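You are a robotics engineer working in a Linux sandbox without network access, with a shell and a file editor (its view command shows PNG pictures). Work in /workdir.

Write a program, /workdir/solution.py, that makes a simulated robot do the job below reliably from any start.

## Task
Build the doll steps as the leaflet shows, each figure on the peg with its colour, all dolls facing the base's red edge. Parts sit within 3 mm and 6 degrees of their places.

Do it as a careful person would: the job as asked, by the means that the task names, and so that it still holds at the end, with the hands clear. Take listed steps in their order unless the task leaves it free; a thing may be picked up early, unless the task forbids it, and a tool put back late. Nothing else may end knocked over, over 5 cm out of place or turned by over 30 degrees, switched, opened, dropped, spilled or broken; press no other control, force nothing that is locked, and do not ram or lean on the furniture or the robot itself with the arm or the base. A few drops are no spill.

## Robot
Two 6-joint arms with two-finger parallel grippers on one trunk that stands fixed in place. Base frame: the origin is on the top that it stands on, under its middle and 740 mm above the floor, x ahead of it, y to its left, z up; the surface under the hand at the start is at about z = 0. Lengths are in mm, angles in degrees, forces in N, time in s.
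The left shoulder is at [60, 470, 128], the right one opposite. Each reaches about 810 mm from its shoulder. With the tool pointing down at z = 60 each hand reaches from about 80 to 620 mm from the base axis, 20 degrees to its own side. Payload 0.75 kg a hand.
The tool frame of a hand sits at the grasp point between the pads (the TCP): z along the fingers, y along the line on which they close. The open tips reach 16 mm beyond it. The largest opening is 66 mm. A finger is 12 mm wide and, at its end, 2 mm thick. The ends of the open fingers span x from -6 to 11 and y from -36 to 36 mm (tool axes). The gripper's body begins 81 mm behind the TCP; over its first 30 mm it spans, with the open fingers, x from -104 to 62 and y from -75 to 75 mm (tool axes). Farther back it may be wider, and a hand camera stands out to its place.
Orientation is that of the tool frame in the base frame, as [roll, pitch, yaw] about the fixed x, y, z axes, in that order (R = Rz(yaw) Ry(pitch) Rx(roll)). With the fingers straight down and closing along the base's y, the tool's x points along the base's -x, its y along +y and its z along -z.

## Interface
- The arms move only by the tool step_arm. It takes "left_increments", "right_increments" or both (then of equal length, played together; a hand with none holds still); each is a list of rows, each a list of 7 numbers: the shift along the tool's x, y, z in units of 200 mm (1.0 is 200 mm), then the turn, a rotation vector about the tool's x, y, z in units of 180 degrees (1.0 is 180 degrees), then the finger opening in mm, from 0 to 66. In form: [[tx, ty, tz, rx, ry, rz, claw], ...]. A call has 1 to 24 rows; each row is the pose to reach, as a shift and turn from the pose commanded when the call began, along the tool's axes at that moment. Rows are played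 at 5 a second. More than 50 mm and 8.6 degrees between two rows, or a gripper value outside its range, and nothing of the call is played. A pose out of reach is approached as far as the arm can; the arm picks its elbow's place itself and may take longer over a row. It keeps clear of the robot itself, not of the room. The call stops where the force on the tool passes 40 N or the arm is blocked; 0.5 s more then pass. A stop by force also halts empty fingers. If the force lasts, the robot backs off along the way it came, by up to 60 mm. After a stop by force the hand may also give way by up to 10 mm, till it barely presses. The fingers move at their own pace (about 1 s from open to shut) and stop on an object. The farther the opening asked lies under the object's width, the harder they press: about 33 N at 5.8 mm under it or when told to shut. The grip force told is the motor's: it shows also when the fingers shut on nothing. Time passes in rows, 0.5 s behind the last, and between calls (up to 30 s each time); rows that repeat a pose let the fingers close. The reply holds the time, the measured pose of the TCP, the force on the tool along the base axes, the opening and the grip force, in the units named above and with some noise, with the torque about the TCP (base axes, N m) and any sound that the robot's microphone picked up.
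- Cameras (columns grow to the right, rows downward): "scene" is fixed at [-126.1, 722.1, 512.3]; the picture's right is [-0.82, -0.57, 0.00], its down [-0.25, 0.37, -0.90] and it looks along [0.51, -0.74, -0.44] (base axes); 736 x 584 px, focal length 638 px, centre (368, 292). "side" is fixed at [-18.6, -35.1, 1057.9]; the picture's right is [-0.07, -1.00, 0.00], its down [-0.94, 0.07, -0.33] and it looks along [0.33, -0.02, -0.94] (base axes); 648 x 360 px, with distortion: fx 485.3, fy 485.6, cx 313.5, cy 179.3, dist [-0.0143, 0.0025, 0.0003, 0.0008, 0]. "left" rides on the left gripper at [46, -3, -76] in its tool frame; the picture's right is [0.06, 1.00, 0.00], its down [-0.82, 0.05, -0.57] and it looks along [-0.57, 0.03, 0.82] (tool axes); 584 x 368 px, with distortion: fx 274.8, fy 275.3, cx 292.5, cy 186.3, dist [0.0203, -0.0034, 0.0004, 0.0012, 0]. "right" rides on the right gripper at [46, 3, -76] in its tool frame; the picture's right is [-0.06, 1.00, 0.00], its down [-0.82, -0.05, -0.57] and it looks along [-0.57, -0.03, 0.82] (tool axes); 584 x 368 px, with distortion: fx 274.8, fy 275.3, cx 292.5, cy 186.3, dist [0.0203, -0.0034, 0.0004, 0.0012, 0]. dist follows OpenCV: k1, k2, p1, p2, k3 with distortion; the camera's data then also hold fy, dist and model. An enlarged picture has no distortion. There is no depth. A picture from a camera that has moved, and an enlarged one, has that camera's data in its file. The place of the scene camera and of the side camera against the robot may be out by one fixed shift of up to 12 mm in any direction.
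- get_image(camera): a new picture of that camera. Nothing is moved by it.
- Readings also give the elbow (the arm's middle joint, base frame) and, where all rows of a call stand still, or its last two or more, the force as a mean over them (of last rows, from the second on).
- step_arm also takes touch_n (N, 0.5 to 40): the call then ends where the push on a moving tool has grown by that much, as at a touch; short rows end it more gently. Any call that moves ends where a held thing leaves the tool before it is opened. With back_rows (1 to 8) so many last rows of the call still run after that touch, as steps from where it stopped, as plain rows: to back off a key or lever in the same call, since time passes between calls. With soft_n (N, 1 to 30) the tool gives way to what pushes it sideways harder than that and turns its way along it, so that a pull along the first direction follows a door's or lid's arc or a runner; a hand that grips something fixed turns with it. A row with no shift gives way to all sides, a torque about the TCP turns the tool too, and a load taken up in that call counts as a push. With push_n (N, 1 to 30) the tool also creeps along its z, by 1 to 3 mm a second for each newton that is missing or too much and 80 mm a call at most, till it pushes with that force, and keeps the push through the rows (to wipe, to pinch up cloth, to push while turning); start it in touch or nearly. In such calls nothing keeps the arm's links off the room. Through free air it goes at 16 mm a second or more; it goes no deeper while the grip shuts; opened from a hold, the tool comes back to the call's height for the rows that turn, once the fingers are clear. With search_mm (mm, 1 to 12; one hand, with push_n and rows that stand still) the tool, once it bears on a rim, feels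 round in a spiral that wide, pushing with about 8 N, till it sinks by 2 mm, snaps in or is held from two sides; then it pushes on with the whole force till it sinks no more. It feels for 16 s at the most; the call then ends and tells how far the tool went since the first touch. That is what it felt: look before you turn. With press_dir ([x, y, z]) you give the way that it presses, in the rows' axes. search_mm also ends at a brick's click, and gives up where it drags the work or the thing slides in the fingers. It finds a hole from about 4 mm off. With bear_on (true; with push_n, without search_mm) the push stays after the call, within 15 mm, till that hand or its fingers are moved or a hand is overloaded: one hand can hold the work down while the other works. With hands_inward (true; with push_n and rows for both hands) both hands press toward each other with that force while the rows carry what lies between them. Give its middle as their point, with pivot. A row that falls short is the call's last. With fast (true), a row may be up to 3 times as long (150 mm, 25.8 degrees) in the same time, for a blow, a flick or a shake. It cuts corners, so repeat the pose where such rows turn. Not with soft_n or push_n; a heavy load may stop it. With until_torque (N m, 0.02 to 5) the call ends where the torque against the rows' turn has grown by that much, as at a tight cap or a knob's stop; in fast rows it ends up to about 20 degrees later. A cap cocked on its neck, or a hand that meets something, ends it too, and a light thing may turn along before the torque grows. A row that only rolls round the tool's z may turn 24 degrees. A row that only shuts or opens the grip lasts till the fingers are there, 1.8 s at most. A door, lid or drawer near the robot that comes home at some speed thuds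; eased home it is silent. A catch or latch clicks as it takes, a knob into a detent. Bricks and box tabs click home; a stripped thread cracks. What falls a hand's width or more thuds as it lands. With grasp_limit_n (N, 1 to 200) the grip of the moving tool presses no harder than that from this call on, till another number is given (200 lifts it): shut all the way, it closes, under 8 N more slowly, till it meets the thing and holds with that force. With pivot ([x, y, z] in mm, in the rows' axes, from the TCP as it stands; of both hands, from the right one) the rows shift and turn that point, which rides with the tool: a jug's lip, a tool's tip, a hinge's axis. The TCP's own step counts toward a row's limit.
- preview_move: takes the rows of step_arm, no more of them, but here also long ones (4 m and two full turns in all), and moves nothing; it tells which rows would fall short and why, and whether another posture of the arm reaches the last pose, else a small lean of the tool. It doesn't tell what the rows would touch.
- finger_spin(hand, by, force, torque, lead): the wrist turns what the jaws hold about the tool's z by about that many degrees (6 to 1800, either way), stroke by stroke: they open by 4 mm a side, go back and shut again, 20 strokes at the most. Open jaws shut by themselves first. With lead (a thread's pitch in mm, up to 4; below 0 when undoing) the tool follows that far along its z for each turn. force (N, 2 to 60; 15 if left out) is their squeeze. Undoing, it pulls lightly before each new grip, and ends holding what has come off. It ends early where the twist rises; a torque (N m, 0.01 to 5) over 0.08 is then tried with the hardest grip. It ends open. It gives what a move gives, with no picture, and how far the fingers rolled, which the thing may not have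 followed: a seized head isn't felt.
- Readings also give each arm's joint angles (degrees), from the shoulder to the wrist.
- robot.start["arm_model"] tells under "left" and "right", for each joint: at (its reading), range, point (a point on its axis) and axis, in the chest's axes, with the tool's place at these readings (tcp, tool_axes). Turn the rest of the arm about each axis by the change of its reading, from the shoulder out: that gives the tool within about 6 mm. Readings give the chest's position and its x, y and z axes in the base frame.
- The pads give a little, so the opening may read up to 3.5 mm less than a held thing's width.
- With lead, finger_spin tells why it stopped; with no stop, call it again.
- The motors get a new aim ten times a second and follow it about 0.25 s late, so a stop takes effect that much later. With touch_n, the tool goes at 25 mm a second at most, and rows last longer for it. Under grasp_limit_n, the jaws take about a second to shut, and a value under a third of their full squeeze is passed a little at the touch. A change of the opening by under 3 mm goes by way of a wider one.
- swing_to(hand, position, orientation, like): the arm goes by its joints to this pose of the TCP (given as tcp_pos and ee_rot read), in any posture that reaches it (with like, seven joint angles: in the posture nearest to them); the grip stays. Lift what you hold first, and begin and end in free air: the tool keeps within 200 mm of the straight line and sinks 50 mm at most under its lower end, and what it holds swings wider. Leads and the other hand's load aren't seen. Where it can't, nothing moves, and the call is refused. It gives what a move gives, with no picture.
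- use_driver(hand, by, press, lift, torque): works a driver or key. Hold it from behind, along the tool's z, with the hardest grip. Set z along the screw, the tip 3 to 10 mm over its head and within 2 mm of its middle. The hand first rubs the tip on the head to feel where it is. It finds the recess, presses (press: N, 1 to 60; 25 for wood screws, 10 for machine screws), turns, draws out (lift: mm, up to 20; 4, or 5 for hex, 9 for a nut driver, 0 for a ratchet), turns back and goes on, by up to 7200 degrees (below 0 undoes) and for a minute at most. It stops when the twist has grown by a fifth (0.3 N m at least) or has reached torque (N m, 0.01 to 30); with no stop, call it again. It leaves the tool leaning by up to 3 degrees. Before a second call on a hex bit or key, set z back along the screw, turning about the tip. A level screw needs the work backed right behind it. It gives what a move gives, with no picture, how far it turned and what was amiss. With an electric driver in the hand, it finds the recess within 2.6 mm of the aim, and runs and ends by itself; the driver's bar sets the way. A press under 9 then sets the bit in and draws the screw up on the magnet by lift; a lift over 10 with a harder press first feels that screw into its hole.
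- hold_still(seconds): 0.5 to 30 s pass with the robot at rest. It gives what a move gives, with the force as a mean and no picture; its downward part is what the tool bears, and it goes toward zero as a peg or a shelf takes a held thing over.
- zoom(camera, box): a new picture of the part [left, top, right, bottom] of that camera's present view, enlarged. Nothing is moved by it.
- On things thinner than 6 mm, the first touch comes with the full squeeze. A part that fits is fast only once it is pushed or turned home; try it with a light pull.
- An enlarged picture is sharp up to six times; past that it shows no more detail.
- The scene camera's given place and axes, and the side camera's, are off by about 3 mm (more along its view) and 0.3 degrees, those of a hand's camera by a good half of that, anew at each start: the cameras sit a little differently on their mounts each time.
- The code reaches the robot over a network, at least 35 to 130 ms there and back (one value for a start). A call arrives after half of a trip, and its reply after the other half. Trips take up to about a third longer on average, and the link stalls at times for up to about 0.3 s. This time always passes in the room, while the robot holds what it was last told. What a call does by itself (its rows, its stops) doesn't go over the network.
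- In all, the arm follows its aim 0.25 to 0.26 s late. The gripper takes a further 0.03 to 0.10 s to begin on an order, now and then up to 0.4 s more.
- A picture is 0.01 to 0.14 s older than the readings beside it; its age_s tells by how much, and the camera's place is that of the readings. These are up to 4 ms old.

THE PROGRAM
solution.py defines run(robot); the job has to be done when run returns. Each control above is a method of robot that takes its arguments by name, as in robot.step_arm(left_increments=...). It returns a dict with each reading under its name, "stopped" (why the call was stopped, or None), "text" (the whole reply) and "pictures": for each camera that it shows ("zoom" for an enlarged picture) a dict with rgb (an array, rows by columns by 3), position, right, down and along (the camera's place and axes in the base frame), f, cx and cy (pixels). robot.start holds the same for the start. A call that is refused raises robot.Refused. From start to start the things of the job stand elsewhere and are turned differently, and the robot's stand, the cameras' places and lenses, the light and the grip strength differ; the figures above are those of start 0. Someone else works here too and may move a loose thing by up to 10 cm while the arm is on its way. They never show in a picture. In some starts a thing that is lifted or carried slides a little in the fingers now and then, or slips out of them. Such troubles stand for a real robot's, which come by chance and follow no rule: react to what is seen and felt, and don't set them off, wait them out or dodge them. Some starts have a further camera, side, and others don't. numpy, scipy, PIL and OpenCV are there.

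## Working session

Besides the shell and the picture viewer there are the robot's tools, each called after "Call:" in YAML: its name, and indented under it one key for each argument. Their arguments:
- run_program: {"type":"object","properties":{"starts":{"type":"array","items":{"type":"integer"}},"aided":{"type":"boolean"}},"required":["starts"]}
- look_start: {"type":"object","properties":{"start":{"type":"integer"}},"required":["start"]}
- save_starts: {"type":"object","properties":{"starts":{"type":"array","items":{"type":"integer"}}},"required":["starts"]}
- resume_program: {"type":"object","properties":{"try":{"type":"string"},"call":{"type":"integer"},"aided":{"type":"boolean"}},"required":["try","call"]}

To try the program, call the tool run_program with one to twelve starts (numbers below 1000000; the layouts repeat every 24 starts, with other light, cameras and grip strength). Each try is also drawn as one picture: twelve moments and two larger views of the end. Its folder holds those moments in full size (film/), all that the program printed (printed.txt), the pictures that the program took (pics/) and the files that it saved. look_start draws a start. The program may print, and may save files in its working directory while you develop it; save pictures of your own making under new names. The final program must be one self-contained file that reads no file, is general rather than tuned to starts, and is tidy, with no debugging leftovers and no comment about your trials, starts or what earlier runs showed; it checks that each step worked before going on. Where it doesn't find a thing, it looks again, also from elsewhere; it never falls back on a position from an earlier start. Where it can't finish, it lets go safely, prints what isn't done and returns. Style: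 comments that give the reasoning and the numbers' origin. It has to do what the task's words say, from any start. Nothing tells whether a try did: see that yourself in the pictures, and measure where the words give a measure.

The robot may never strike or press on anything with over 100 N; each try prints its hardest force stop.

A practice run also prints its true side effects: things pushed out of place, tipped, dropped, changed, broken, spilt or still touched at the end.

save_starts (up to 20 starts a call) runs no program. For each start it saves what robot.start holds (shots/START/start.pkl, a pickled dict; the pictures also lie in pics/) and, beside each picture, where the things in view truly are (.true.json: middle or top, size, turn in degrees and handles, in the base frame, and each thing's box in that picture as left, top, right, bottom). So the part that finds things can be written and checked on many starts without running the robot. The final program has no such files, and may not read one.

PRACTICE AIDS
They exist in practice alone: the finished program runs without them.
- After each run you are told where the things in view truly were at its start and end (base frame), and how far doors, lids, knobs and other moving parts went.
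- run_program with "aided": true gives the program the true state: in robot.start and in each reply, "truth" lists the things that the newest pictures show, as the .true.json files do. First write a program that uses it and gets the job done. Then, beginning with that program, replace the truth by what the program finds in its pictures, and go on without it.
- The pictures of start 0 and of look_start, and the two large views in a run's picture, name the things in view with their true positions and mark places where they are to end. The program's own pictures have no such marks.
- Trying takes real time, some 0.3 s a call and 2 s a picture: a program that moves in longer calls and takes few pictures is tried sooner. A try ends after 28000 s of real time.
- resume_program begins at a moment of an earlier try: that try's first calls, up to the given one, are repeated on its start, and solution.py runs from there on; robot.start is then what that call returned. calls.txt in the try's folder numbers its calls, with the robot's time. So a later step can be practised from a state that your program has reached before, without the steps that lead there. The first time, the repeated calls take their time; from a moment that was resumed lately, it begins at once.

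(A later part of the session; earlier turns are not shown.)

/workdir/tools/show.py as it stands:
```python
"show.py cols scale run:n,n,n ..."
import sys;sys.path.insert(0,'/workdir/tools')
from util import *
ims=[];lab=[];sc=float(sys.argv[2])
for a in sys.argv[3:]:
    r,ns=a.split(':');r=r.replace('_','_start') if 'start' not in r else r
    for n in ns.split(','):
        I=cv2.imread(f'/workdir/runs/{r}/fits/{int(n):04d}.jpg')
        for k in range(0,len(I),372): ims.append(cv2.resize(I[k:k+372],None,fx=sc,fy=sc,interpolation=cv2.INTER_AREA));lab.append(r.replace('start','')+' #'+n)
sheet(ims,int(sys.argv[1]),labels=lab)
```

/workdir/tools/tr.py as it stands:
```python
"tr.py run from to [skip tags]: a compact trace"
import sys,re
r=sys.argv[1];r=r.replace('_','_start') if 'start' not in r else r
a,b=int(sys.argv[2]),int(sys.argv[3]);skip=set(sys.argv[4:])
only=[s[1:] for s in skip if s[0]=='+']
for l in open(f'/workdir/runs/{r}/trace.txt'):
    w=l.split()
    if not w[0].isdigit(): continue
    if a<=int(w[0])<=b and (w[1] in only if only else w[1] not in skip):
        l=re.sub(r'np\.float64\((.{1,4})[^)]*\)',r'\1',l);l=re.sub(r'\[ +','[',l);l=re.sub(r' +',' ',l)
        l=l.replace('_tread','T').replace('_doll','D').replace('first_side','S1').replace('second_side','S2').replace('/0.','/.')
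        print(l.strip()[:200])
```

```bash
cd /workdir; cat src/e_parts.py; cat src/g_bench.py
```

```text
from d_sight import *

# --------------------------------------------------------------------------------------
# The kit, as measured in enlarged pictures. Each part's frame has its origin in the middle
# of its underside, x to the right as one faces the steps, y to the back and z up.
# --------------------------------------------------------------------------------------
TRAY_TOP, BASE_TOP, GROOVE_FLOOR, SIDE_X = 18.0, 20.0, 12.0, 112.0
STEP_TOPS, STEP_YS, TREAD_TOP, PEG_Y, ARCH_Y = (35.0, 71.0, 107.0), (-54.0, 0.0, 54.0), 8.0, -6.0, 16.5
# A doll's head is a ball, with hair beyond HAIRLINE from the nose, and spots (azimuth, height, radius).
HEAD_Z, HEAD_RADIUS, HAIRLINE = 50.0, 9.6, 68.5 * DEG
SPOTS = ((-23.3, 50.9, 1.15), (23.3, 50.9, 1.15), (0, 53.9, 0.8), (0, 46.1, 1.1))
TREADS = {"green tread": (GREEN, {YELLOW: -84, BLUE: -28, PINK: 28, WHITE: 84}),
          "yellow tread": (YELLOW, {PURPLE: -66, GREEN: 0, ORANGE: 66}),
          "red tread": (RED, {RED: -66, GREY: 0, BLACK: 66})}

FIGURES = {"blue": BLUE, "purple": PURPLE, "pink": PINK, "orange": ORANGE, "yellow": YELLOW, "grey": GREY,
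           "green": GREEN, "white": WHITE, "red": RED, "black": BLACK}
# Where the tray's racks hold the parts, in the tray's frame.
RACKS = {"first side": (185, 92, 18), "second side": (240, 92, 18), "green tread": (-295, 66, 27),
         "yellow tread": (-295, -102, 27), "red tread": (-295, -18, 27), "arch": (-295, 145.3, 29)}


def tray_shape():
    s = Shape().box(WOOD, (-429, 429), (-142, 178.5), (0, TRAY_TOP - 0.5))
    s.box(FELT, (-423.7, 423.7), (-136.7, 173.2), (TRAY_TOP - 1, TRAY_TOP))
    for k in (-1, 1):
        for x in (185, 240):
            s.box(WOOD, (x + 5 * k, x + 13 * k), (42, 142), (TRAY_TOP, TRAY_TOP + 9))
        for y in (66, -18, -102):
            s.box(WOOD, (-295 + 66 * k, -295 + 74 * k), (y - 21, y + 19), (TRAY_TOP, TRAY_TOP + 9))
        s.box(WOOD, (-295 + 100 * k, -295 + 124 * k), (133.3, 157.3), (TRAY_TOP, TRAY_TOP + 11))
    return s.done()


def base_shape():
    s = Shape().box(RED, (-128, 128), (-93, -82.7), (0, BASE_TOP))
    s.box(WOOD, (-128, 128), (-82.7, -81.6), (0, BASE_TOP)).box(WOOD, (-128, 128), (81.6, 93), (0, BASE_TOP))
    s.box(WOOD, (-107, 107), (-81.6, 81.6), (0, BASE_TOP))
    for k in (-1, 1):
        s.box(WOOD, (107 * k, 117 * k), (-81.6, 81.6), (0, GROOVE_FLOOR))
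        s.box(WOOD, (117 * k, 128 * k), (-81.6, 81.6), (0, BASE_TOP))
    return s.done()


def side_shape():
    s = Shape()
    for y, top in zip(STEP_YS, STEP_TOPS):
        s.box(PALE, (-4.5, 4.5), (y - 27, y + 27), (0, top))
        s.lathe(0, y + PEG_Y, [(top, 3, PALE), (top + 9, 3, PALE), (top + 12, 1.7, PALE)])
    return s.done()


def tread_shape(paint, discs):
    top = TREAD_TOP
    s = Shape().box(paint, (-124, 124), (-26, 26), (0, top))
    for colour, x in discs.items():
        s.disc(WHITE, x, PEG_Y, top, top + 0.02, 19.5).disc(colour, x, PEG_Y, top + 0.02, top + 0.04, 18)
        s.lathe(x, PEG_Y, [(top, 4, PEG), (top + 5.5, 4, PEG), (top + 8, 2.8, PEG)])
    for x in (-SIDE_X, SIDE_X):
        for y in (PEG_Y, ARCH_Y) if paint == RED else (PEG_Y,):
            s.disc(HOLE, x, y, top, top + 0.02, 3.5)
    return s.done()


def doll_shape(paint):
    hem = {YELLOW: RED, WHITE: RED, ORANGE: GREEN, PINK: GREEN}.get(paint, YELLOW)
    body = [(0, 14.6, paint), (1.5, 15, hem), (5.5, 15, paint), (10, 14.9, paint), (15, 13.9, paint),
            (20, 12.7, paint), (28, 9, paint), (30, 8.7, paint), (35, 10.3, paint), (40, 9, paint)]
    head = [(HEAD_Z + 9.8 * np.sin(a), 9.8 * np.cos(a), HEAD) for a in np.array([-62, -40, -14, 14, 42, 66, 88]) * DEG]
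    if paint in (RED, BLACK):
        head[4:] = [(56.3, 7.4, YELLOW), (59, 7.9, YELLOW), (69, 0.9, YELLOW)]
    # The arms, which the model lacks, hide the outline from the waist to the shoulders.
    return Shape().lathe(0, 0, body + head).done(vague=(25, 41))


def pot_shape():
    # The collar of leaves is lobed, so its outline says nothing, and the belly and the coconut show through.
    return Shape().lathe(0, 0, [
        (0, 12, GREY), (6, 14.6, GREY), (12, 16.7, RED), (16.1, 17, GREY), (19, 16.4, GREY), (26, 12.4, LEAF),
        (29.5, 8, LEAF), (33.5, 11.7, LEAF), (33.5, 9.5, LEAF), (40, 12, LEAF), (46, 13, LEAF),
        (46, 9.4, BROWN), (51, 7.9, BROWN), (60, 1.1, BROWN)]).done(vague=(27, 49))


def arch_line(angle):
    """The middle of the arch's band, which is half an ellipse on two short legs."""
    return np.array([SIDE_X * np.cos(angle), 0, 30 + 63 * np.sin(angle)])


def arch_shape():
    s = Shape()
    for x in (-SIDE_X, SIDE_X):
        s.box(ORANGE, (x - 10.3, x + 10.3), (-9, 9), (0, 9.5))
        s.lathe(x, 0, [(-7.5, 2.2, BROWN), (-5.5, 3, BROWN), (0, 3, BROWN)])
    line = np.array([(SIDE_X, 0, 9.5), *map(arch_line, np.linspace(0, np.pi, 25)), (-SIDE_X, 0, 9.5)])
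    for p, q in zip(line, line[1:]):
        half, frame = np.linalg.norm(q - p) / 2 + 0.3, pose(rot_y(np.arctan2(*(q - p)[::2])), (p + q) / 2)
        s.box(ORANGE, (-8.5, 8.5), (-4, 4), (-half, half), frame, axes=[2])
    return s.done()


def leaflet_shape():
    """An A3 sheet on a board."""
    return Shape().box(WHITE, (-210, 210), (0, 1), (0, 297)).done()


def slab_shape(xs, ys, top):
    return Shape().box(WOOD, xs, ys, (0, top)).done()


def room_shape():
    """In the base frame: the tables, the wall behind them, the camera pole and the arms' own feet, whose
    housings count as the circles round them. Far to the right lies someone else's work, with its leaflet."""
    s = Shape().box(WOOD, (-100, 900), (-1300, 660), (-40, 0)).box(WHITE, (715, 900), (-1300, 900), (0, 1000))
    s.box(WOOD, (-100, 380), (-1300, -915), (0, 40)).box(WHITE, (380, 715), (-1300, -930), (0, 280))
    s.disc(BLACK, 0, 0, 0, 1000, 55)
    for y in (-470, 470):
        s.disc(BLACK, 60, y, 0, 16, 105).disc(BLACK, 60, y, 16, 80, 78).disc(BLACK, 60, y, 80, 170, 58)
    return s.done()
from f_find import *


def down(p, heading=0.0, tilt=0.0):
    """A tool pose with the fingers tilted from straight down toward the heading (degrees).

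    The camera is then on the near side, beneath the hand, and looks the same way.
    """
    return pose(rot_z(heading * DEG) @ rot_y(np.pi - tilt * DEG), p)


class Bench:
    """What stands where, and the moves that keep clear of it."""

    def __init__(self, robot):
        self.arms = self.left, self.right = Arm(robot, "left"), Arm(robot, "right")
        self.room, self.tray = Body("room", room_shape(), np.eye(4)), Body("tray", tray_shape(), np.eye(4))
        self.eyes = Eyes(robot, self.arms, self.tray)
        # Things can be seen and hit; a fog is only a space in which something unseen may stand.
        self.things, self.fog = [], []
        self.rng = np.random.default_rng(0)

    def other(self, arm):
        return self.arms[arm is self.left]

    def balls(self, arm, q, width):
        balls = arm.balls(q, width)
        if arm.held:
            load = arm.held.shape.balls
            balls = np.vstack([balls, np.c_[apply(arm.tool(q) @ arm.held.local, load[:, :3]), load[:, 3]]])
        return balls

    def room_for(self, balls, ignore=()):
        """Each ball's distance from the nearest thing that stands about, up to 40 mm."""
        points, radius = balls[..., :3].reshape(-1, 3), balls[..., 3].ravel()
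        least = np.full(len(points), 40.0)
        for body in [self.room, *self.things, *self.fog]:
            if body not in ignore:
                p = apply(inv(body.T), points)
                beyond = np.maximum(body.shape.lo - p, p - body.shape.hi).max(1)
                i = np.flatnonzero(beyond - radius < least)
                if len(i):
                    least[i] = np.minimum(least[i], body.shape.distance(p[i]) - radius[i])
        return least.reshape(balls.shape[:-1])

    def apart(self, arm, balls):
        """Each ball's distance from the other arm, less 15 mm for both arms' errors and the robot's guard."""
        other = self.other(arm)
        theirs = other.balls(other.q, other.width)
        nearest = (cdist(balls[..., :3].reshape(-1, 3), theirs[:, :3]) - theirs[:, 3]).min(1)
        return nearest.reshape(balls.shape[:-1]) - balls[..., 3] - 15

    def clearance(self, arm, path, width):
        """For each set of readings, how far the arm and its load keep from everything else."""
        balls = np.array([self.balls(arm, q, width) for q in path])
        room = np.minimum(self.room_for(balls, [arm.held]), self.apart(arm, balls)).min(1)
        return np.minimum(room, [arm.leeway(q, width) for q in path])

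    def reach(self, arm, poses, width, ignore=()):
        """The empty hand's least clearance over these poses; far below zero if one is out of reach.

        Only the fingertips are placed to a millimetre, so all else counts as 3 mm thicker.
        """
        path = []
        for T in poses:
            path.append(arm.solve(T, spare=3))
            if path[-1] is None or np.max(abs(path[-1] - path[0])) > 60 * DEG:
                return -100.0
        balls = np.array([arm.balls(q, width) for q in path])
        room = np.min(self.room_for(balls, ignore) - 3 * (balls[..., 3] > 3))
        return min(room, *(arm.leeway(q, width) for q in path))

    def route(self, arm, goal, width):
        """Readings to pass on the way to the goal: straight, over the top, or by a random detour."""
        ends = np.array([arm.q, goal])
        at_ends = self.clearance(arm, ends, width)
        if at_ends[1] < 0:
            raise NoWay(f"no room for the {arm.name} arm")

        def steps(change):
            """A change of the joints, in steps that move the hand by 12 mm at the most."""
            return np.linalg.norm(change * [1, 1, 0.8, 0.4, 0.4, 0.25], axis=-1) / (1.2 * DEG)

        def clear(stops, margin):
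            path = np.vstack([np.linspace(a, b, int(steps(b - a)) + 2)[1:] for a, b in zip(stops, stops[1:])])
            # Near an end that is itself tight, less room will do.
            need = np.minimum(margin, np.min(at_ends - 2 + margin / 12 * steps(path[:, None] - ends), 1))
            return all(np.all(self.clearance(arm, path[k::6], width) >= need[k::6])
                       for k in (3, 0, 5, 1, 4, 2) if k < len(path))

        def above(q, height):
            for back in (0, 0.5, 1):
                T = arm.tool(q)
                inward = unit(arm.shoulder - T[:3, 3]) * [1, 1, 0] * back * height
                raised = arm.solve(shift(*inward) @ shift(0, 0, height) @ T)
                if raised is not None and np.max(abs(raised - q)) < 70 * DEG:
                    return raised
            return q

        def detour(margin):
            """Grows a tree of free moves from each end, mostly upward, till the two can be joined."""
            trees = [[ends[0]]], [[goal]]
            for k in range(160):
                aim = ends[0] + self.rng.uniform() * (goal - ends[0])
                aim += self.rng.normal([0, -20, 5, 0, 0, 0], [20, 20, 25, 30, 25, 50]) * DEG
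                aim = np.clip(aim, LOWEST, HIGHEST)
                way = min(trees[k % 2], key=lambda w: steps(w[-1] - aim))
                way = [*way, way[-1] + (aim - way[-1]) * min(1, self.rng.uniform(5, 25) / steps(aim - way[-1]))]
                if clear(way[-2:], margin):
                    trees[k % 2].append(way)
                    back = min(trees[1 - k % 2], key=lambda w: steps(w[-1] - way[-1]))
                    if clear([way[-1], back[-1]], margin):
                        return (way + back[::-1])[::-1 if k % 2 else 1]
            return None

        for margin in (22, 11):
            for heights in ((0, 0), (40, 40), (100, 30), (30, 100), (110, 110), (190, 60), (60, 190), (190, 190)):
                stops = [ends[0], *(above(q, h) for q, h in zip(ends, heights) if h), goal]
                if clear(stops, margin):
                    return stops[1:]
            stops = detour(margin)
            if stops:
                for k in range(len(stops) - 2, 0, -1):
                    if clear([stops[k - 1], stops[k + 1]], margin):
                        del stops[k]
                TRACE("detour", arm.name, margin, len(stops))
                return stops[1:]
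        raise NoWay(f"no clear way for the {arm.name} arm")

    def park(self, arm, pushy=True):
        self.travel(arm, down((270, arm.shoulder[1] * 0.92, 270)), OPEN, pushy)

    def make_room(self, arm, T):
        """Sends the other arm away if it is near where this one is going to work."""
        q = arm.solve(T)
        if q is not None and not self.other(arm).held and self.apart(arm, self.balls(arm, q, OPEN)).min() < 15:
            self.park(self.other(arm))

    def travel(self, arm, T, grip=None, pushy=True):
        """A free move to the tool pose T; if pushy, the other arm makes way when it has to."""
        arm.rest = np.eye(4)
        goal = arm.solve(T)
        if goal is None:
            raise NoWay(f"out of the {arm.name} arm's reach")
        width, other = arm.width if grip is None else max(arm.width, grip), self.other(arm)
        try:
            stops = self.route(arm, goal, width)
        except NoWay:
            if not pushy or other.held:
                raise
            self.park(other, False)
            stops = self.route(arm, goal, width)
        path = []
        for a, b in zip([arm.q, *stops], stops):
            fine = np.linspace(a, b, 13)
            poses = [arm.links(q)[2] for q in fine]
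            rows = np.cumsum([0] + [max(np.divide(gap(A, B), (38, 7))) + 1e-9 for A, B in zip(poses, poses[1:])])
            # Short rows at both ends of a leg ease the hand off and in, and keep corners tight.
            n = int(rows[-1] + 2)
            share = np.cumsum(np.minimum(np.minimum(np.arange(n), np.arange(n)[::-1]) + 0.4, 1))
            path += [a + (b - a) * s for s in np.interp(share / share[-1] * rows[-1], rows, np.linspace(0, 1, 13))]
        arm.follow([*path, goal], grip)

    def course(self, arm, goals, step):
        """The readings along straight moves through these tool poses, step mm apart."""
        poses = []
        for A, B in zip([arm.hand.T, *goals], goals):
            n = int(max(np.divide(gap(A, B), (step, step / 4)))) + 1
            poses += [between(A, B, (k + 1) / n) for k in range(n)]
        path = [arm.solve(T) for T in poses]
        if any(q is None for q in path) or np.max(abs(np.diff([arm.q, *path], axis=0))) > 25 * DEG:
            raise NoWay(f"out of the {arm.name} arm's reach")
        return path

    def line(self, arm, *goals, step=12.0, within=None):
        """Straight moves through these tool poses, step mm a row; in free air, to within so many mm."""
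        path = self.course(arm, goals, step)
        arm.follow([*path, path[-1]])
        TRACE("line", arm.name, (arm.hand.T - goals[-1])[:3, 3], (arm.q - path[-1]) / DEG, arm.force)
        if within:
            self.settle(arm, goals[-1], np.zeros((1, 3)), within, within)

    def stiff(self, arm, goal, marks):
        """Readings that put the marks (tool frame) where the goal has them, with the wrist left still.

        The wrist sticks and slips by half a degree, 2 mm at the fingers, so fine moves are left to
        the three large joints. With two marks, the last joint sets the heading.
        """
        q = arm.solve(goal)
        if q is None:
            raise NoWay(f"out of the {arm.name} arm's reach")
        joints, middle = [0, 1, 2, 5][:2 + len(marks)], marks.mean(0)
        q = np.where(abs(q - arm.q) < 0.6 * DEG, arm.q, q)

        def miss(q):
            T = arm.tool(q)
            return np.r_[apply(T, middle) - apply(goal, middle), yaw_of(T @ inv(goal))][:len(joints)]

        for _ in range(2):
            now = miss(q)
            J = np.array([miss(q + 1e-5 * np.eye(6)[j]) - now for j in joints]).T / 1e-5
            q[joints] -= np.linalg.solve(J, now)
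        return q

    def settle(self, arm, goal, marks, across, up, hover=0.0):
        """Brings the marks to within across mm sideways and up mm in height of their places.

        With hover, the shoulder stays so many mm short, and turning it alone ends the way.
        """
        for attempt in range(10):
            q = self.stiff(arm, goal, marks)
            lever = np.linalg.norm((goal[:3, 3] - arm.shoulder)[:2])
            off = apply(arm.tool(np.r_[arm.q[0], q[1], arm.q[2:]]), marks) - apply(goal, marks)
            q[1] -= hover / lever
            high = (apply(arm.hand.T, marks) - apply(goal, marks))[:, 2].mean() - hover
            TRACE("settle", attempt, off[:, :2].ravel(), round(high, 1))
            # A stubborn joint is not worth more than a few tries, so the demand eases.
            ease = max(1, attempt / 4)
            if np.linalg.norm(off[:, :2], axis=1).max() < across * ease and abs(high) < up * ease:
                break
            arm.nudge(q, np.r_[0.5 * across / lever, 0.6 * up / lever, min(across, up) / 500, 0.01, 0.01, across / 200])

    def face(self, arm, points, distances, tilts, prefer=None, ignore=()):
        """Moves the open hand to a near place from which its camera sees the most of these points.

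        The fingers fill much of the picture, so the points are aimed at the band above the tips.
        prefer gives an extra cost for a heading (radians). Returns the heading chosen.
        """
        view = self.eyes.view(arm, {"rgb": np.zeros((372, 584, 3)), "f": 280.0, "cx": 293, "cy": 188}, OPEN, False)
        other = self.other(arm)
        theirs = other.balls(other.q, other.width)
        middle, options = points.mean(0), []
        for heading, tilt, distance in product(range(-180, 180, 15), tilts, distances):
            T = down(middle, heading, tilt) @ shift(*(distance * np.array([0.2, 0, -0.98]) - view.mount[:3, 3]))
            q = arm.solve(T, spare=4)
            room = -1 if q is None else self.clearance(arm, [q], OPEN)[0]
            if room < 18:
                continue
            camera = T @ view.mount
            eye = camera[:3, 3]
            rays, far = unit(points - eye), np.linalg.norm(points - eye, axis=1)
            seen = view.usable(view.project(apply(inv(camera), points)))
            seen &= cast([b for b in self.things if b not in ignore], eye, rays)[0] > far - 8
            along = np.clip((theirs[:, :3] - eye) @ rays.T, 0, far)
            passing = np.linalg.norm(eye + along[..., None] * rays - theirs[:, None, :3], axis=2)
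            seen &= np.all(passing > theirs[:, 3:] + 4, axis=0)
            cost = 8 * (1 - seen.mean()) + distance / 100 + 0.4 * np.max(abs(q - arm.q)) + max(30 - room, 0) / 20
            if seen.any():
                options.append((cost + (prefer(heading * DEG) if prefer else 0), T, heading))
        for _, T, heading in sorted(options, key=lambda o: o[0])[:5]:
            TRACE("face", arm.name, heading, [round(np.arccos(-T[2, 2]) / DEG), round(np.linalg.norm((T @ view.mount)[:3, 3] - middle))])
            with suppress(NoWay):
                self.travel(arm, T, OPEN, False)
                return heading * DEG
        raise NoWay(f"no place for the {arm.name} arm to look from")
```

```bash
cd /workdir/tools; python3 show.py 3 0.9 025_92:124,125,126,133,139,140,141,155,156,157,163,166; python3 tr.py 025_92 1606 1650 | grep -v SHORT | cut -c1-200
```

```text
1606 fit #163 r 0.64 tray:212/.65 base:122/.93 redD:48/.00
1606 fit #164 r 0.65 tray:213/.65 base:122/.93 redD:48/.00
1607 fit #165 r 0.67 tray:211/.68 base:122/.93 redD:44/.00
1607 face right 45 [0, 230]
1612 fit #166 r 0.79 tray:321/.78 S2:19/.89 base:85/.89
1612 face right -165 [0, 230]
1612 detour right 22 3
1623 fit #167 r 0.00
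1624 found red doll [138.72 -422.45 50.5 ] 0.89 0.44 [139.37 -423.7 50.5 ] 0.00
1624 face right 165 [30, 180]
1629 fit #168 r 0.56 tray:14/1.00 redD:60/.55
1630 widened 0.34 0.81
1630 fit #169 r 0.81 redD:141/.87
1630 facing red doll 132.66 3.38 0.00
1630 TROUBLE red doll no hand reaches the red doll
1635 face right 105 [45, 230]
1641 fit #170 r 0.79 tray:171/.84 S1:15/.67 base:13/.92 redD:48/.81
1643 widened 0.62 0.69
1643 fit #171 r 0.69 tray:172/.70 redD:136/.73
1643 facing red doll 0.50 3.07 0.24
1643 TROUBLE red doll no hand reaches the red doll
1648 check first side [-0.13 0.64 0.04 0.3 -0.1 -0.1 ] 0.00
1648 check second side [0.35 -0.1 -0.16 0.01 -0.22 -0.11] 0.00
1648 check green tread [-82.54 341.86 -37.83 -0.22 0.06 -58.08] 0.00
1649 take green tread left [0. 0. 13.8 -1.72 159.73 9.77] 0.70
```

View /workdir/view/a.png

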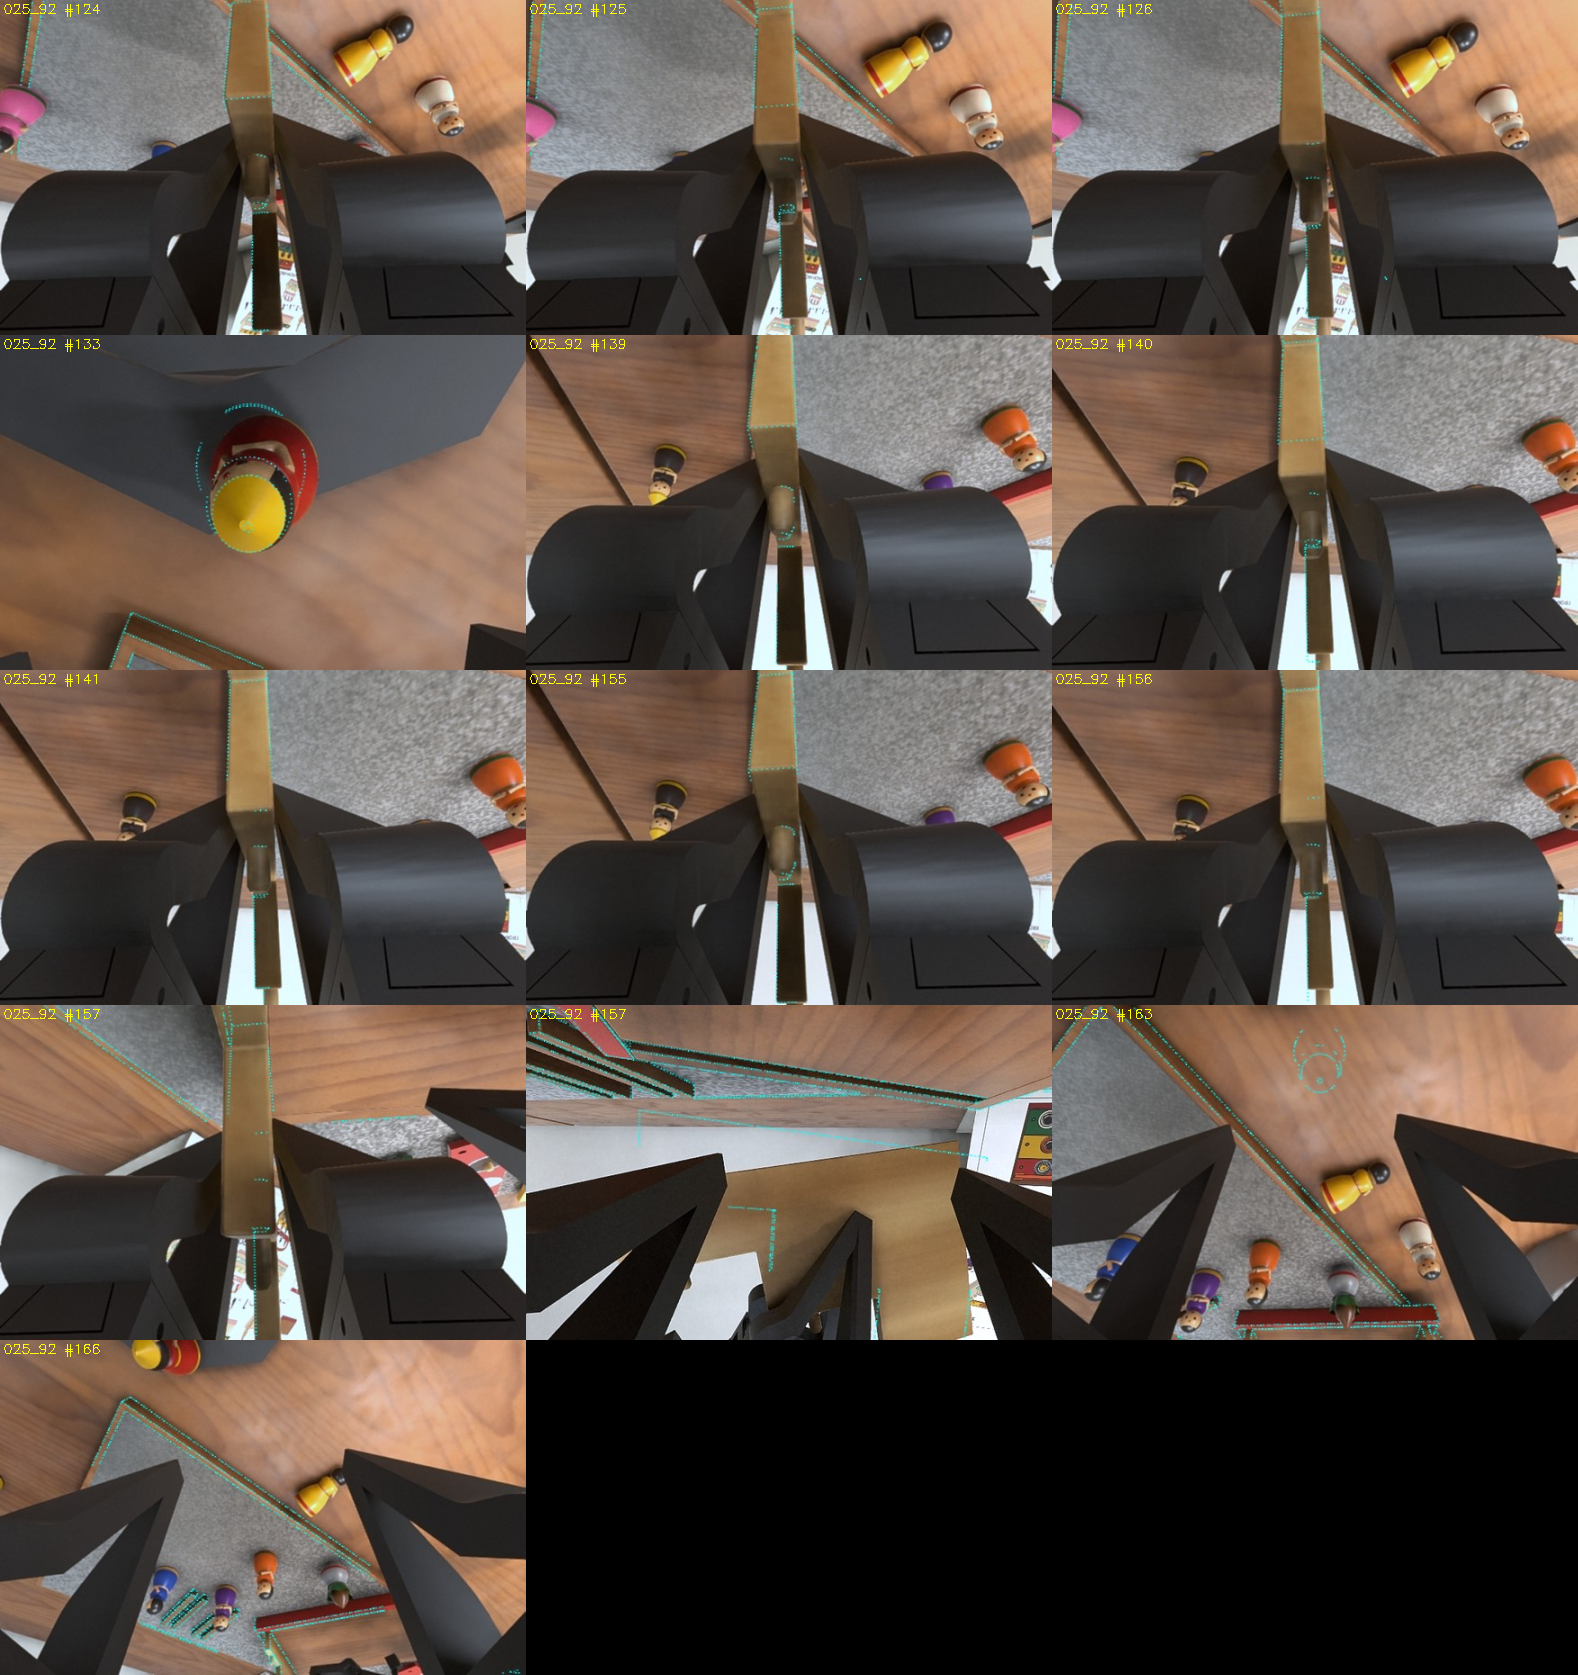

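```bash
cd /workdir/tools; python3 show.py 2 1.3 025_92:132,133,168,169,170,171; ls ../runs/025_start92 ../runs/025_start92/pics | head -30; cat util.py; cat dev.py
```

```text
../runs/025_start92:
calls.txt
film
film.png
fits
keep.pkl
pics
plays.pkl
printed.txt
solution.py
trace.txt

../runs/025_start92/pics:
000_left.json
000_left.png
000_right.json
000_right.png
000_scene.json
000_scene.png
000_side.json
000_side.png
008_zoom.json
008_zoom.png
011_zoom.json
011_zoom.png
015_zoom.json
015_zoom.png
021_zoom.json
021_zoom.png
024_zoom.json
import sys,pickle,json,glob,time,os;sys.path[:0]=['/workdir/src','/workdir/tools']
from f_find import *
np.set_printoptions(precision=2,suppress=True,linewidth=220)
def bgr(v): return np.ascontiguousarray(np.clip(v.rgb if hasattr(v,'rgb') else v,0,255).astype('uint8')[...,::-1])
def overlay(view,bodies,sc=2,spacing=3,others=(),mask=False):
    I=bgr(view)
    if mask: I[~view.free]=I[~view.free]//2+np.uint8([60,0,60])
    I=cv2.resize(I,None,fx=sc,fy=sc,interpolation=cv2.INTER_CUBIC)
    for b in bodies:
        if not in_sight(view,b): continue
        px=visible_edges(view,b,list(bodies)+list(others),spacing)[1]
        for u in px: cv2.circle(I,tuple(np.rint(((u+.5)*sc-.5)*4).astype(int)),int(1.5*sc),(255,255,0),-1,cv2.LINE_AA,2)
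    return I
def sheet(ims,cols,out='/workdir/view/a.png',labels=None):
    h=max(i.shape[0] for i in ims);w=max(i.shape[1] for i in ims);M=np.zeros(((len(ims)+cols-1)//cols*h,cols*w,3),'uint8')
    for k,i in enumerate(ims):
        i=i.copy()
        if labels is not None: cv2.putText(i,str(labels[k]),(3,13),0,0.45,(0,255,255),1)
        M[k//cols*h:k//cols*h+i.shape[0],k%cols*w:k%cols*w+i.shape[1]]=i
    cv2.imwrite(out,M)
def truth_of(n):
    T={}
    for f in glob.glob(f'/workdir/shots/{n%24}/pics/*.true.json'):
        for t in json.load(open(f))['things']: T[t['name'],tuple(t['centre'])]=t
    return list(T.values())
def startno(): return int(os.getcwd().split('start')[-1].split('_')[0])
PN=dict(red=RED,green=GREEN,yellow=YELLOW,orange=ORANGE,white=WHITE,pink=PINK,blue=BLUE,purple=PURPLE,black=BLACK)
def true_bodies(n):
    "tray and dict of bodies from the saved truth (development only)"
    B={};k=0
    for t in truth_of(n):
        x,y,z=t['centre'];T=flat(x,y,t['foot_top_z'][0],t['yaw']*DEG);nm=t['name']
        if nm=='grooved base': B['base']=Body('base',base_shape(),T)
        elif nm=='stepped side': k+=1;B['side%d'%k]=Body('side%d'%k,side_shape(),T)
        elif nm in TREADS: B[nm]=Body(nm,tread_shape(*TREADS[nm]),T)
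        elif 'doll' in nm or 'pot' in nm:
            sh=pot_shape() if 'pot' in nm else doll_shape(PN[nm.split()[0]])
            B[nm]=Body(nm,sh,T);B[nm].truth=t
    a=B['green tread'].T[:2,3];b=(B['side1'].T[:2,3]+B['side2'].T[:2,3])/2
    yaw=np.arctan2(*(b-a)[::-1])-np.arctan2(92-66,212.5+295);K=flat(*a,0,yaw)@shift(295,-66,0)
    tray=Body('tray',tray_shape(),K)
    B['arch']=Body('arch',arch_shape(),K@shift(-295,145.3,29))
    for b in B.values(): b.put(b.T,tray)
    return tray,B
def records(f):
    with open(f,'rb') as h:
        while True:
            try: yield pickle.load(h)
            except EOFError: return
def kept(run,want=None):
    "number, views, poses, held of each fit in a run"
    for n,vs,T,held in records(f'/workdir/runs/{run}/keep.pkl'):
        if want is not None and n not in want: continue
        V=[]
        for name,png,gain,f,c,cam,free,hand,width in vs:
            v=View(dict(rgb=cv2.imdecode(png,1)*gain,f=f,cx=c[0]+.5,cy=c[1]+.5),Body(name,None,hand),inv(hand)@cam);v.free=cv2.imdecode(free,0)>0;v.name=name;v.width=width;v.gain=gain;V.append(v)
        yield n,V,T,held
def shape_of(k):
    return (pot_shape() if 'pot' in k else doll_shape(PN[k.split()[0]]) if 'doll' in k else tread_shape(*TREADS[k]) if 'tread' in k else globals()[k.rstrip('12').split()[-1]+'_shape']())
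"development hooks: trace log and annotated pictures"
from util import *
import builtins
T0=time.time();N=[0];W=[None];KEEP=[]
def fmt(a):
    if isinstance(a,np.ndarray): return np.array2string(a,precision=2,suppress_small=True,max_line_width=200)
    if isinstance(a,float): return '%.2f'%a
    return str(a)
class Stop(BaseException): pass
BAD=[0];LIMIT=[5400,14]
def wrap_run(run):
    def go(robot):
        try: run(robot)
        except Stop: print('STOPPED by the development cap')
        print('cpu %.0f s, real %.0f s'%(time.process_time(),time.time()-T0))
    return go
def trace(tag,*a):
    BAD[0]+=tag=='TROUBLE'
    if time.time()-T0>LIMIT[0] or BAD[0]>LIMIT[1]: raise Stop
    if tag=='widened' and a[0]==a[1]: return
    if tag=='force': return
    if tag=='job': W[0]=a[0];return
    if tag=='play':
        with open('plays.pkl','ab') as f: pickle.dump((a[0].name,np.array(a[1]),a[0].q,a[0].force,a[0].way,a[0].held is not None),f)
        if np.max(abs(a[0].q-a[0].aim))<2.5*DEG and 'short' not in a[2]['text']: return
        tag,a='SHORT',[a[0].name,(a[0].q-a[0].aim)/DEG,a[0].q/DEG,a[2]['text'][:420].replace('\n',' | ')]
    if tag=='fit':
        views,r=a;N[0]+=1;os.makedirs('fits',exist_ok=True)
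        ims=[overlay(v,list(r.seen),1,3,[b for b in W[0].things if b not in r.seen]) for v in views]
        cv2.imwrite('fits/%04d.jpg'%N[0],np.vstack(ims),[1,90])
        with open('keep.pkl','ab') as f: pickle.dump((N[0],[(v.arm.name,cv2.imencode('.png',np.clip(v.rgb/v.gain,0,255).round().astype('uint8'))[1],v.gain,v.f,v.c,v.camera,cv2.imencode('.png',v.free.astype('uint8'))[1],v.hand.T,v.arm.width) for v in views],{b.name:b.T for b in W[0].things},[x.held.name for x in W[0].arms if x.held]),f)
        a=['#%d'%N[0],''.join(v.arm.name[0] for v in views),'%.2f'%r.found]+['%s:%d/%.2f'%(b.name.replace(' ','_'),r.seen[b],r.support[b]) for b in r.seen if r.seen[b]>5]
    with open('trace.txt','a') as f: f.write('%4d %s %s\n'%(time.time()-T0,tag,' '.join(fmt(x) for x in a)))
```

View /workdir/view/a.png

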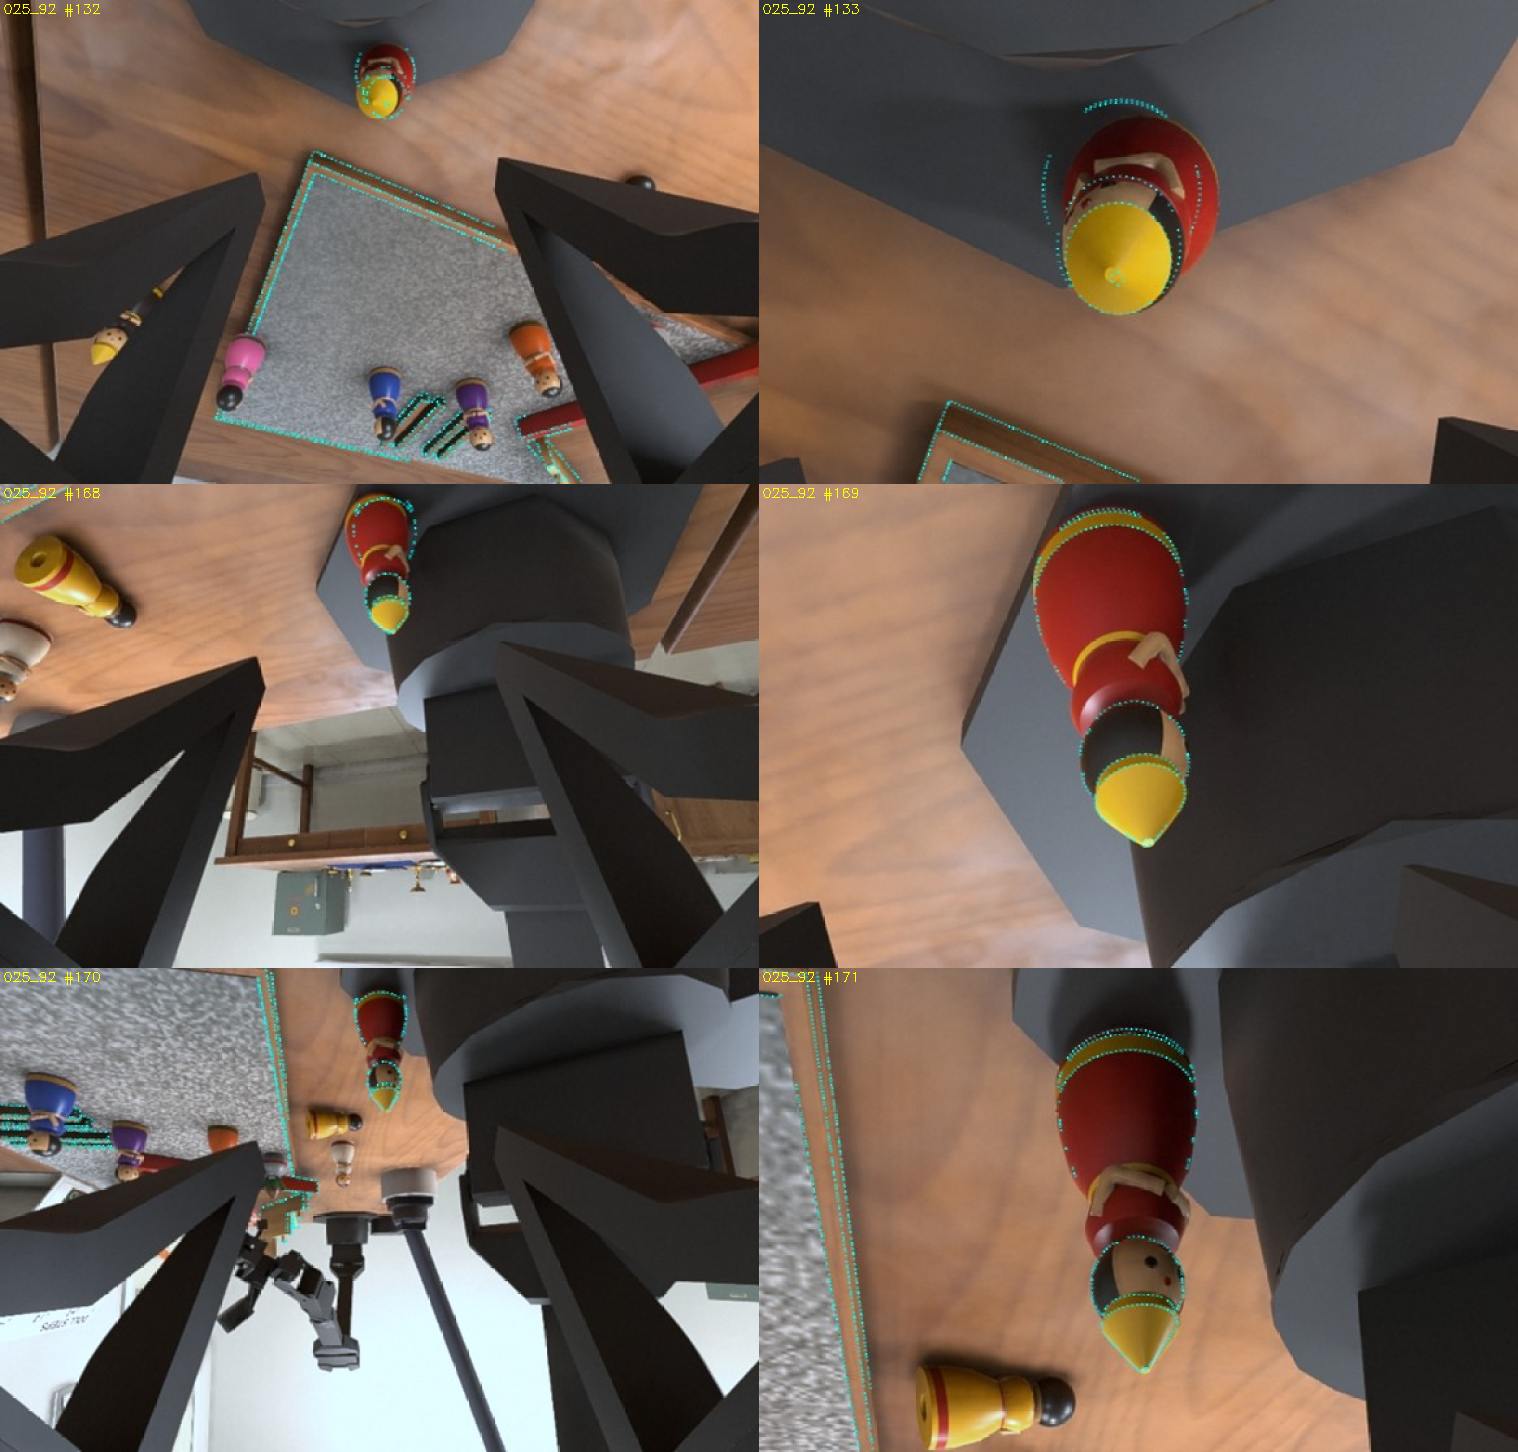

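```bash
cd /workdir; grep -l " sweep " runs/*/trace.txt; for f in $(grep -l " sweep " runs/*/trace.txt); do echo == $f; grep -A12 " sweep " $f | grep -E "sweep|line|turned|STOP|TROUBLE" | cut -c1-200; done
```

```text
runs/021_start44/trace.txt
runs/021_start55/trace.txt
runs/024_start68/trace.txt
runs/025_start79/trace.txt
runs/025_start92/trace.txt
== runs/021_start44/trace.txt
1445 sweep red doll [ 140.56 -425.52   50.5 ] [ 157.88 -348.39   23.  ] -31.10 [ 68.5  -41.32   0.  ]
1456 line right [-0.01 -1.26 -1.23] [-0.13 -0.49  0.46 -0.14 -0.27 -0.1 ] [1.  0.7 3.1]
1468 TROUBLE second side the right arm stopped in row 21 (right hand): the force on the tool passed its limit at 47 N (the readings are from after the stop); the commanded pose is now the measured one
1477 line right [ 0.32 -1.42 -0.26] [-0.35 -0.1   0.04 -0.15  0.19  0.11] [ 0.7 -0.1 -3.4]
1530 line right [ 0.07 -0.05  0.56] [-0.15 -0.06 -0.07  0.38  0.03 -0.74] [ 0.5  1.5 -3.1]
1594 sweep red doll [ 139.77 -425.57   50.5 ] [ 156.81 -348.37   23.  ] -30.88 [ 68.66 -41.06   0.  ]
1604 line right [ 0.36 -1.48 -0.15] [-0.79 -0.03 -0.01  0.32  0.33 -0.99] [-0.4  0.1  0.4]
1615 TROUBLE second side the right arm stopped in row 21 (right hand): the force on the tool passed its limit at 47 N (the readings are from after the stop); the commanded pose is now the measured one
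1625 line right [-0.12 -0.7  -0.28] [ 0.46 -0.25  0.12 -0.68 -0.12  1.06] [ 0.   0.3 -3.9]
1742 sweep red doll [ 139.28 -425.58   50.5 ] [ 156.13 -348.34   23.  ] -30.74 [ 68.76 -40.89   0.  ]
1753 line right [-0.54 -0.2  -0.32] [ 0.33  0.1  -0.04 -0.24  0.18  0.19] [-0.4  0.3  1.4]
1761 TROUBLE second side the right arm stopped in row 22 (right hand): the force on the tool passed its limit at 45 N (the readings are from after the stop); the commanded pose is now the measured one
1768 line right [-0.17 -0.61  0.23] [ 0.06 -0.27  0.06 -0.23  0.06  0.36] [-0.2  0.9 -3.3]
1888 sweep red doll [ 138.9  -425.55   50.5 ] [ 155.57 -348.27   23.  ] -30.61 [ 68.86 -40.73   0.  ]
1901 line right [-1.36 -1.94  0.13] [-0.26 -0.84  0.28  0.08  0.37 -0.31] [0.7 0.9 3.7]
1916 TROUBLE second side the right arm fell short of its aim
1926 line right [-0.73 -0.35  0.29] [-0.07 -0.21  0.02 -0.01  0.27  0.04] [ 0.3 -0.6 -3.3]
1965 line right [10.74 -0.25 25.89] [-0.53 -2.19 -1.34 -1.1   0.06  0.  ] [-6.9 -6.2 29.8]
1974 line right [ 0.31 -0.27  0.62] [-0.05 -0.05 -0.04 -0.02  0.02 -0.14] [ 0.1 -1.  -2.9]
== runs/021_start55/trace.txt
 846 sweep pot [ 203.59 -449.02   30.  ] [ 183.18 -391.25   23.  ] -6.69 [79.46 -9.32  0.  ]
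 861 line right [-0.32 -0.41 -0.93] [-0.02  0.15  0.08 -0.1   0.07 -0.2 ] [0.1 0.  1.4]
 871 line right [-0.42  0.19 -0.3 ] [ 0.1   0.17 -0.09 -0.1   0.19  0.27] [-2.3  0.  -0.2]
 875 line right [ 0.6  -0.86  1.3 ] [-0.31  0.1  -0.31  0.03  0.35 -0.1 ] [ 0.9  1.  -2.2]
 897 line right [-1.03 -0.29 -3.37] [ 0.1   0.17  0.28 -0.14 -0.1   0.18] [0.2 1.2 1. ]
== runs/024_start68/trace.txt
1227 sweep red doll [ 138.96 -420.15   50.5 ] [ 214.89 -442.16   23.  ] -87.73 [ -4.35 109.91   0.  ]
1234 line right [-0.34  0.69  0.65] [ 0.47 -0.17 -0.03 -0.2   0.11  0.09] [2.6 0.  1. ]
1236 line right [ 2.16 -0.16  2.87] [ 0.28 -0.22 -0.27 -0.53 -0.25  0.77] [ 3.2 -0.6  5.9]
1238 turned (np.float64(8.895649423417343), np.float64(10.162284906041407))
1241 line right [-0.73 -0.5  -0.07] [ 0.41 -0.27  0.13 -0.48  0.11  0.9 ] [ 0.9  0.1 -3.5]
1257 line right [-1.49  0.25 -3.14] [ 0.11  0.3  -0.04  0.05  0.28  0.01] [-0.2  0.3  0.7]
1335 sweep red doll [ 139.3  -423.18   50.5 ] [ 214.54 -447.44   23.  ] -89.44 [ -1.07 109.99   0.  ]
1344 line right [-0.87 -0.41  0.89] [-0.11 -0.26 -0.09  0.06  0.36 -0.32] [0.4 1.4 1.3]
1346 line right [2.26 0.09 3.21] [ 0.45 -0.11 -0.39 -0.62 -0.13  0.48] [1.8 1.5 5.5]
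1348 turned (np.float64(8.699482284952454), np.float64(10.113897322689002))
1351 line right [-0.25 -0.32 -0.11] [-0.46 -0.21  0.11  0.35 -0.1  -0.51] [ 0.4 -0.4 -3.8]
1367 line right [-0.28  0.83 -2.2 ] [ 0.08  0.4  -0.35 -0.07  0.38 -0.1 ] [0.8 1.2 1.3]
1441 sweep red doll [ 139.4 -422.9   50.5] [ 214.69 -447.02   23.  ] -89.33 [ -1.29 109.99   0.  ]
1449 line right [-1.13 -1.04  0.02] [ 0.07 -0.13 -0.01 -0.31  0.42  0.21] [1.  0.5 1.2]
1450 line right [2.01 0.12 2.29] [ 0.33 -0.29 -0.12 -0.45 -0.42  0.38] [ 3.1 -1.2  6.1]
1452 turned (np.float64(8.926108153046806), np.float64(11.424162958062562))
1455 line right [-0.71 -0.35  0.76] [-0.53 -0.46  0.06  0.45  0.08 -0.98] [-2.4  0.4 -3.5]
1474 line right [-0.22 -0.63 -1.69] [-0.08  0.07  0.21  0.29 -0.13 -0.38] [1.2 1.6 0.7]
== runs/025_start79/trace.txt
1181 sweep pot [ 204.68 -448.02   30.  ] [ 199.57 -386.97   23.  ] -21.36 [ 74.5  -29.14   0.  ]
1190 line right [ 0.44 -1.13 -1.23] [-0.43  0.4   0.01 -0.    0.1  -0.25] [-0.4 -0.8  1.7]
1192 line right [-0.8  -0.88 -1.46] [-0.15 -0.03  0.26 -0.08 -0.03 -0.49] [ 0.5 -0.9  1.7]
1194 turned (np.float64(0.3669628406693947), np.float64(0.2910500079947354))
1204 line right [-0.33  1.33 -0.52] [ 0.44  0.3  -0.18 -0.2   0.15  0.68] [-3.9  0.1 -0.4]
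1205 line right [-1.61  0.74 -0.69] [ 0.2  -0.21  0.32  0.04 -0.11  0.41] [ 3.8  0.  -1.1]
1208 line right [ 1.17 -0.09  0.08] [ 0.07  0.21 -0.17 -0.11 -0.12  0.18] [ 0.4  0.5 -2.8]
== runs/025_start92/trace.txt
1249 sweep red doll [ 137.62 -420.47   50.5 ] [ 171.16 -346.78   23.  ] -42.46 [ 81.15 -74.26   0.  ]
1258 line right [-0.66 -0.47 -1.45] [-0.12 -0.17  0.34  0.19 -0.18 -0.25] [0.2 0.  1.5]
1261 line right [1.74 2.37 3.95] [-0.13 -0.25 -0.41  0.25 -0.35 -0.28] [2.7 1.8 6.5]
1263 turned (np.float64(6.697935588636097), np.float64(9.645384084420073))
1267 line right [ 0.01 -0.45  0.16] [-0.02 -0.35  0.17 -0.08 -0.14 -0.1 ] [-0.2  0.  -3.9]
1279 line right [ 0.07 -0.54 -2.09] [-0.09  0.2   0.01  0.2   0.1  -0.2 ] [-0.3  1.1  1.3]
1360 sweep red doll [ 139.46 -423.95   50.5 ] [ 218.38 -428.55   23.  ] -74.90 [-20.83  77.24   0.  ]
1369 line right [-0.59 -0.87 -0.33] [-0.59 -0.2   0.13  0.37  0.07 -0.94] [-0.4  0.1  1.4]
1372 line right [2.13 0.31 3.15] [-0.03 -0.25 -0.33 -0.05 -0.22 -0.09] [2.3 0.3 5.7]
1373 turned (np.float64(8.099170415592116), np.float64(10.351772506361533))
1376 line right [-0.15 -0.06  0.25] [ 0.34 -0.28  0.12 -0.35 -0.12  0.81] [ 0.2  0.1 -3.5]
1492 sweep red doll [ 139.53 -423.98   50.5 ] [ 218.44 -428.63   23.  ] -74.94 [-20.78  77.25   0.  ]
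1502 line right [-0.27 -0.19 -0.72] [ 0.29 -0.09  0.18 -0.34 -0.13  0.45] [ 0.3 -1.   2.3]
1505 line right [1.82 0.01 2.36] [-0.06  0.07 -0.4  -0.09 -0.02  0.23] [3.5 0.6 4.1]
1506 turned (np.float64(2.7281250445993117), np.float64(3.3046164257353134))
1524 line right [3.76 0.86 3.85] [-0.58 -0.19 -0.53 -0.24 -0.05  0.02] [-1.3 -2.8  3.4]
1528 line right [1.38 4.45 3.76] [ 0.66 -0.27 -0.42 -0.27 -0.35  3.06] [2.4 6.  3.6]
1534 line right [-0.13 -0.72 -0.19] [-0.08 -0.04  0.04 -0.02  0.12 -0.13] [-0.4 -0.1 -3.8]
```

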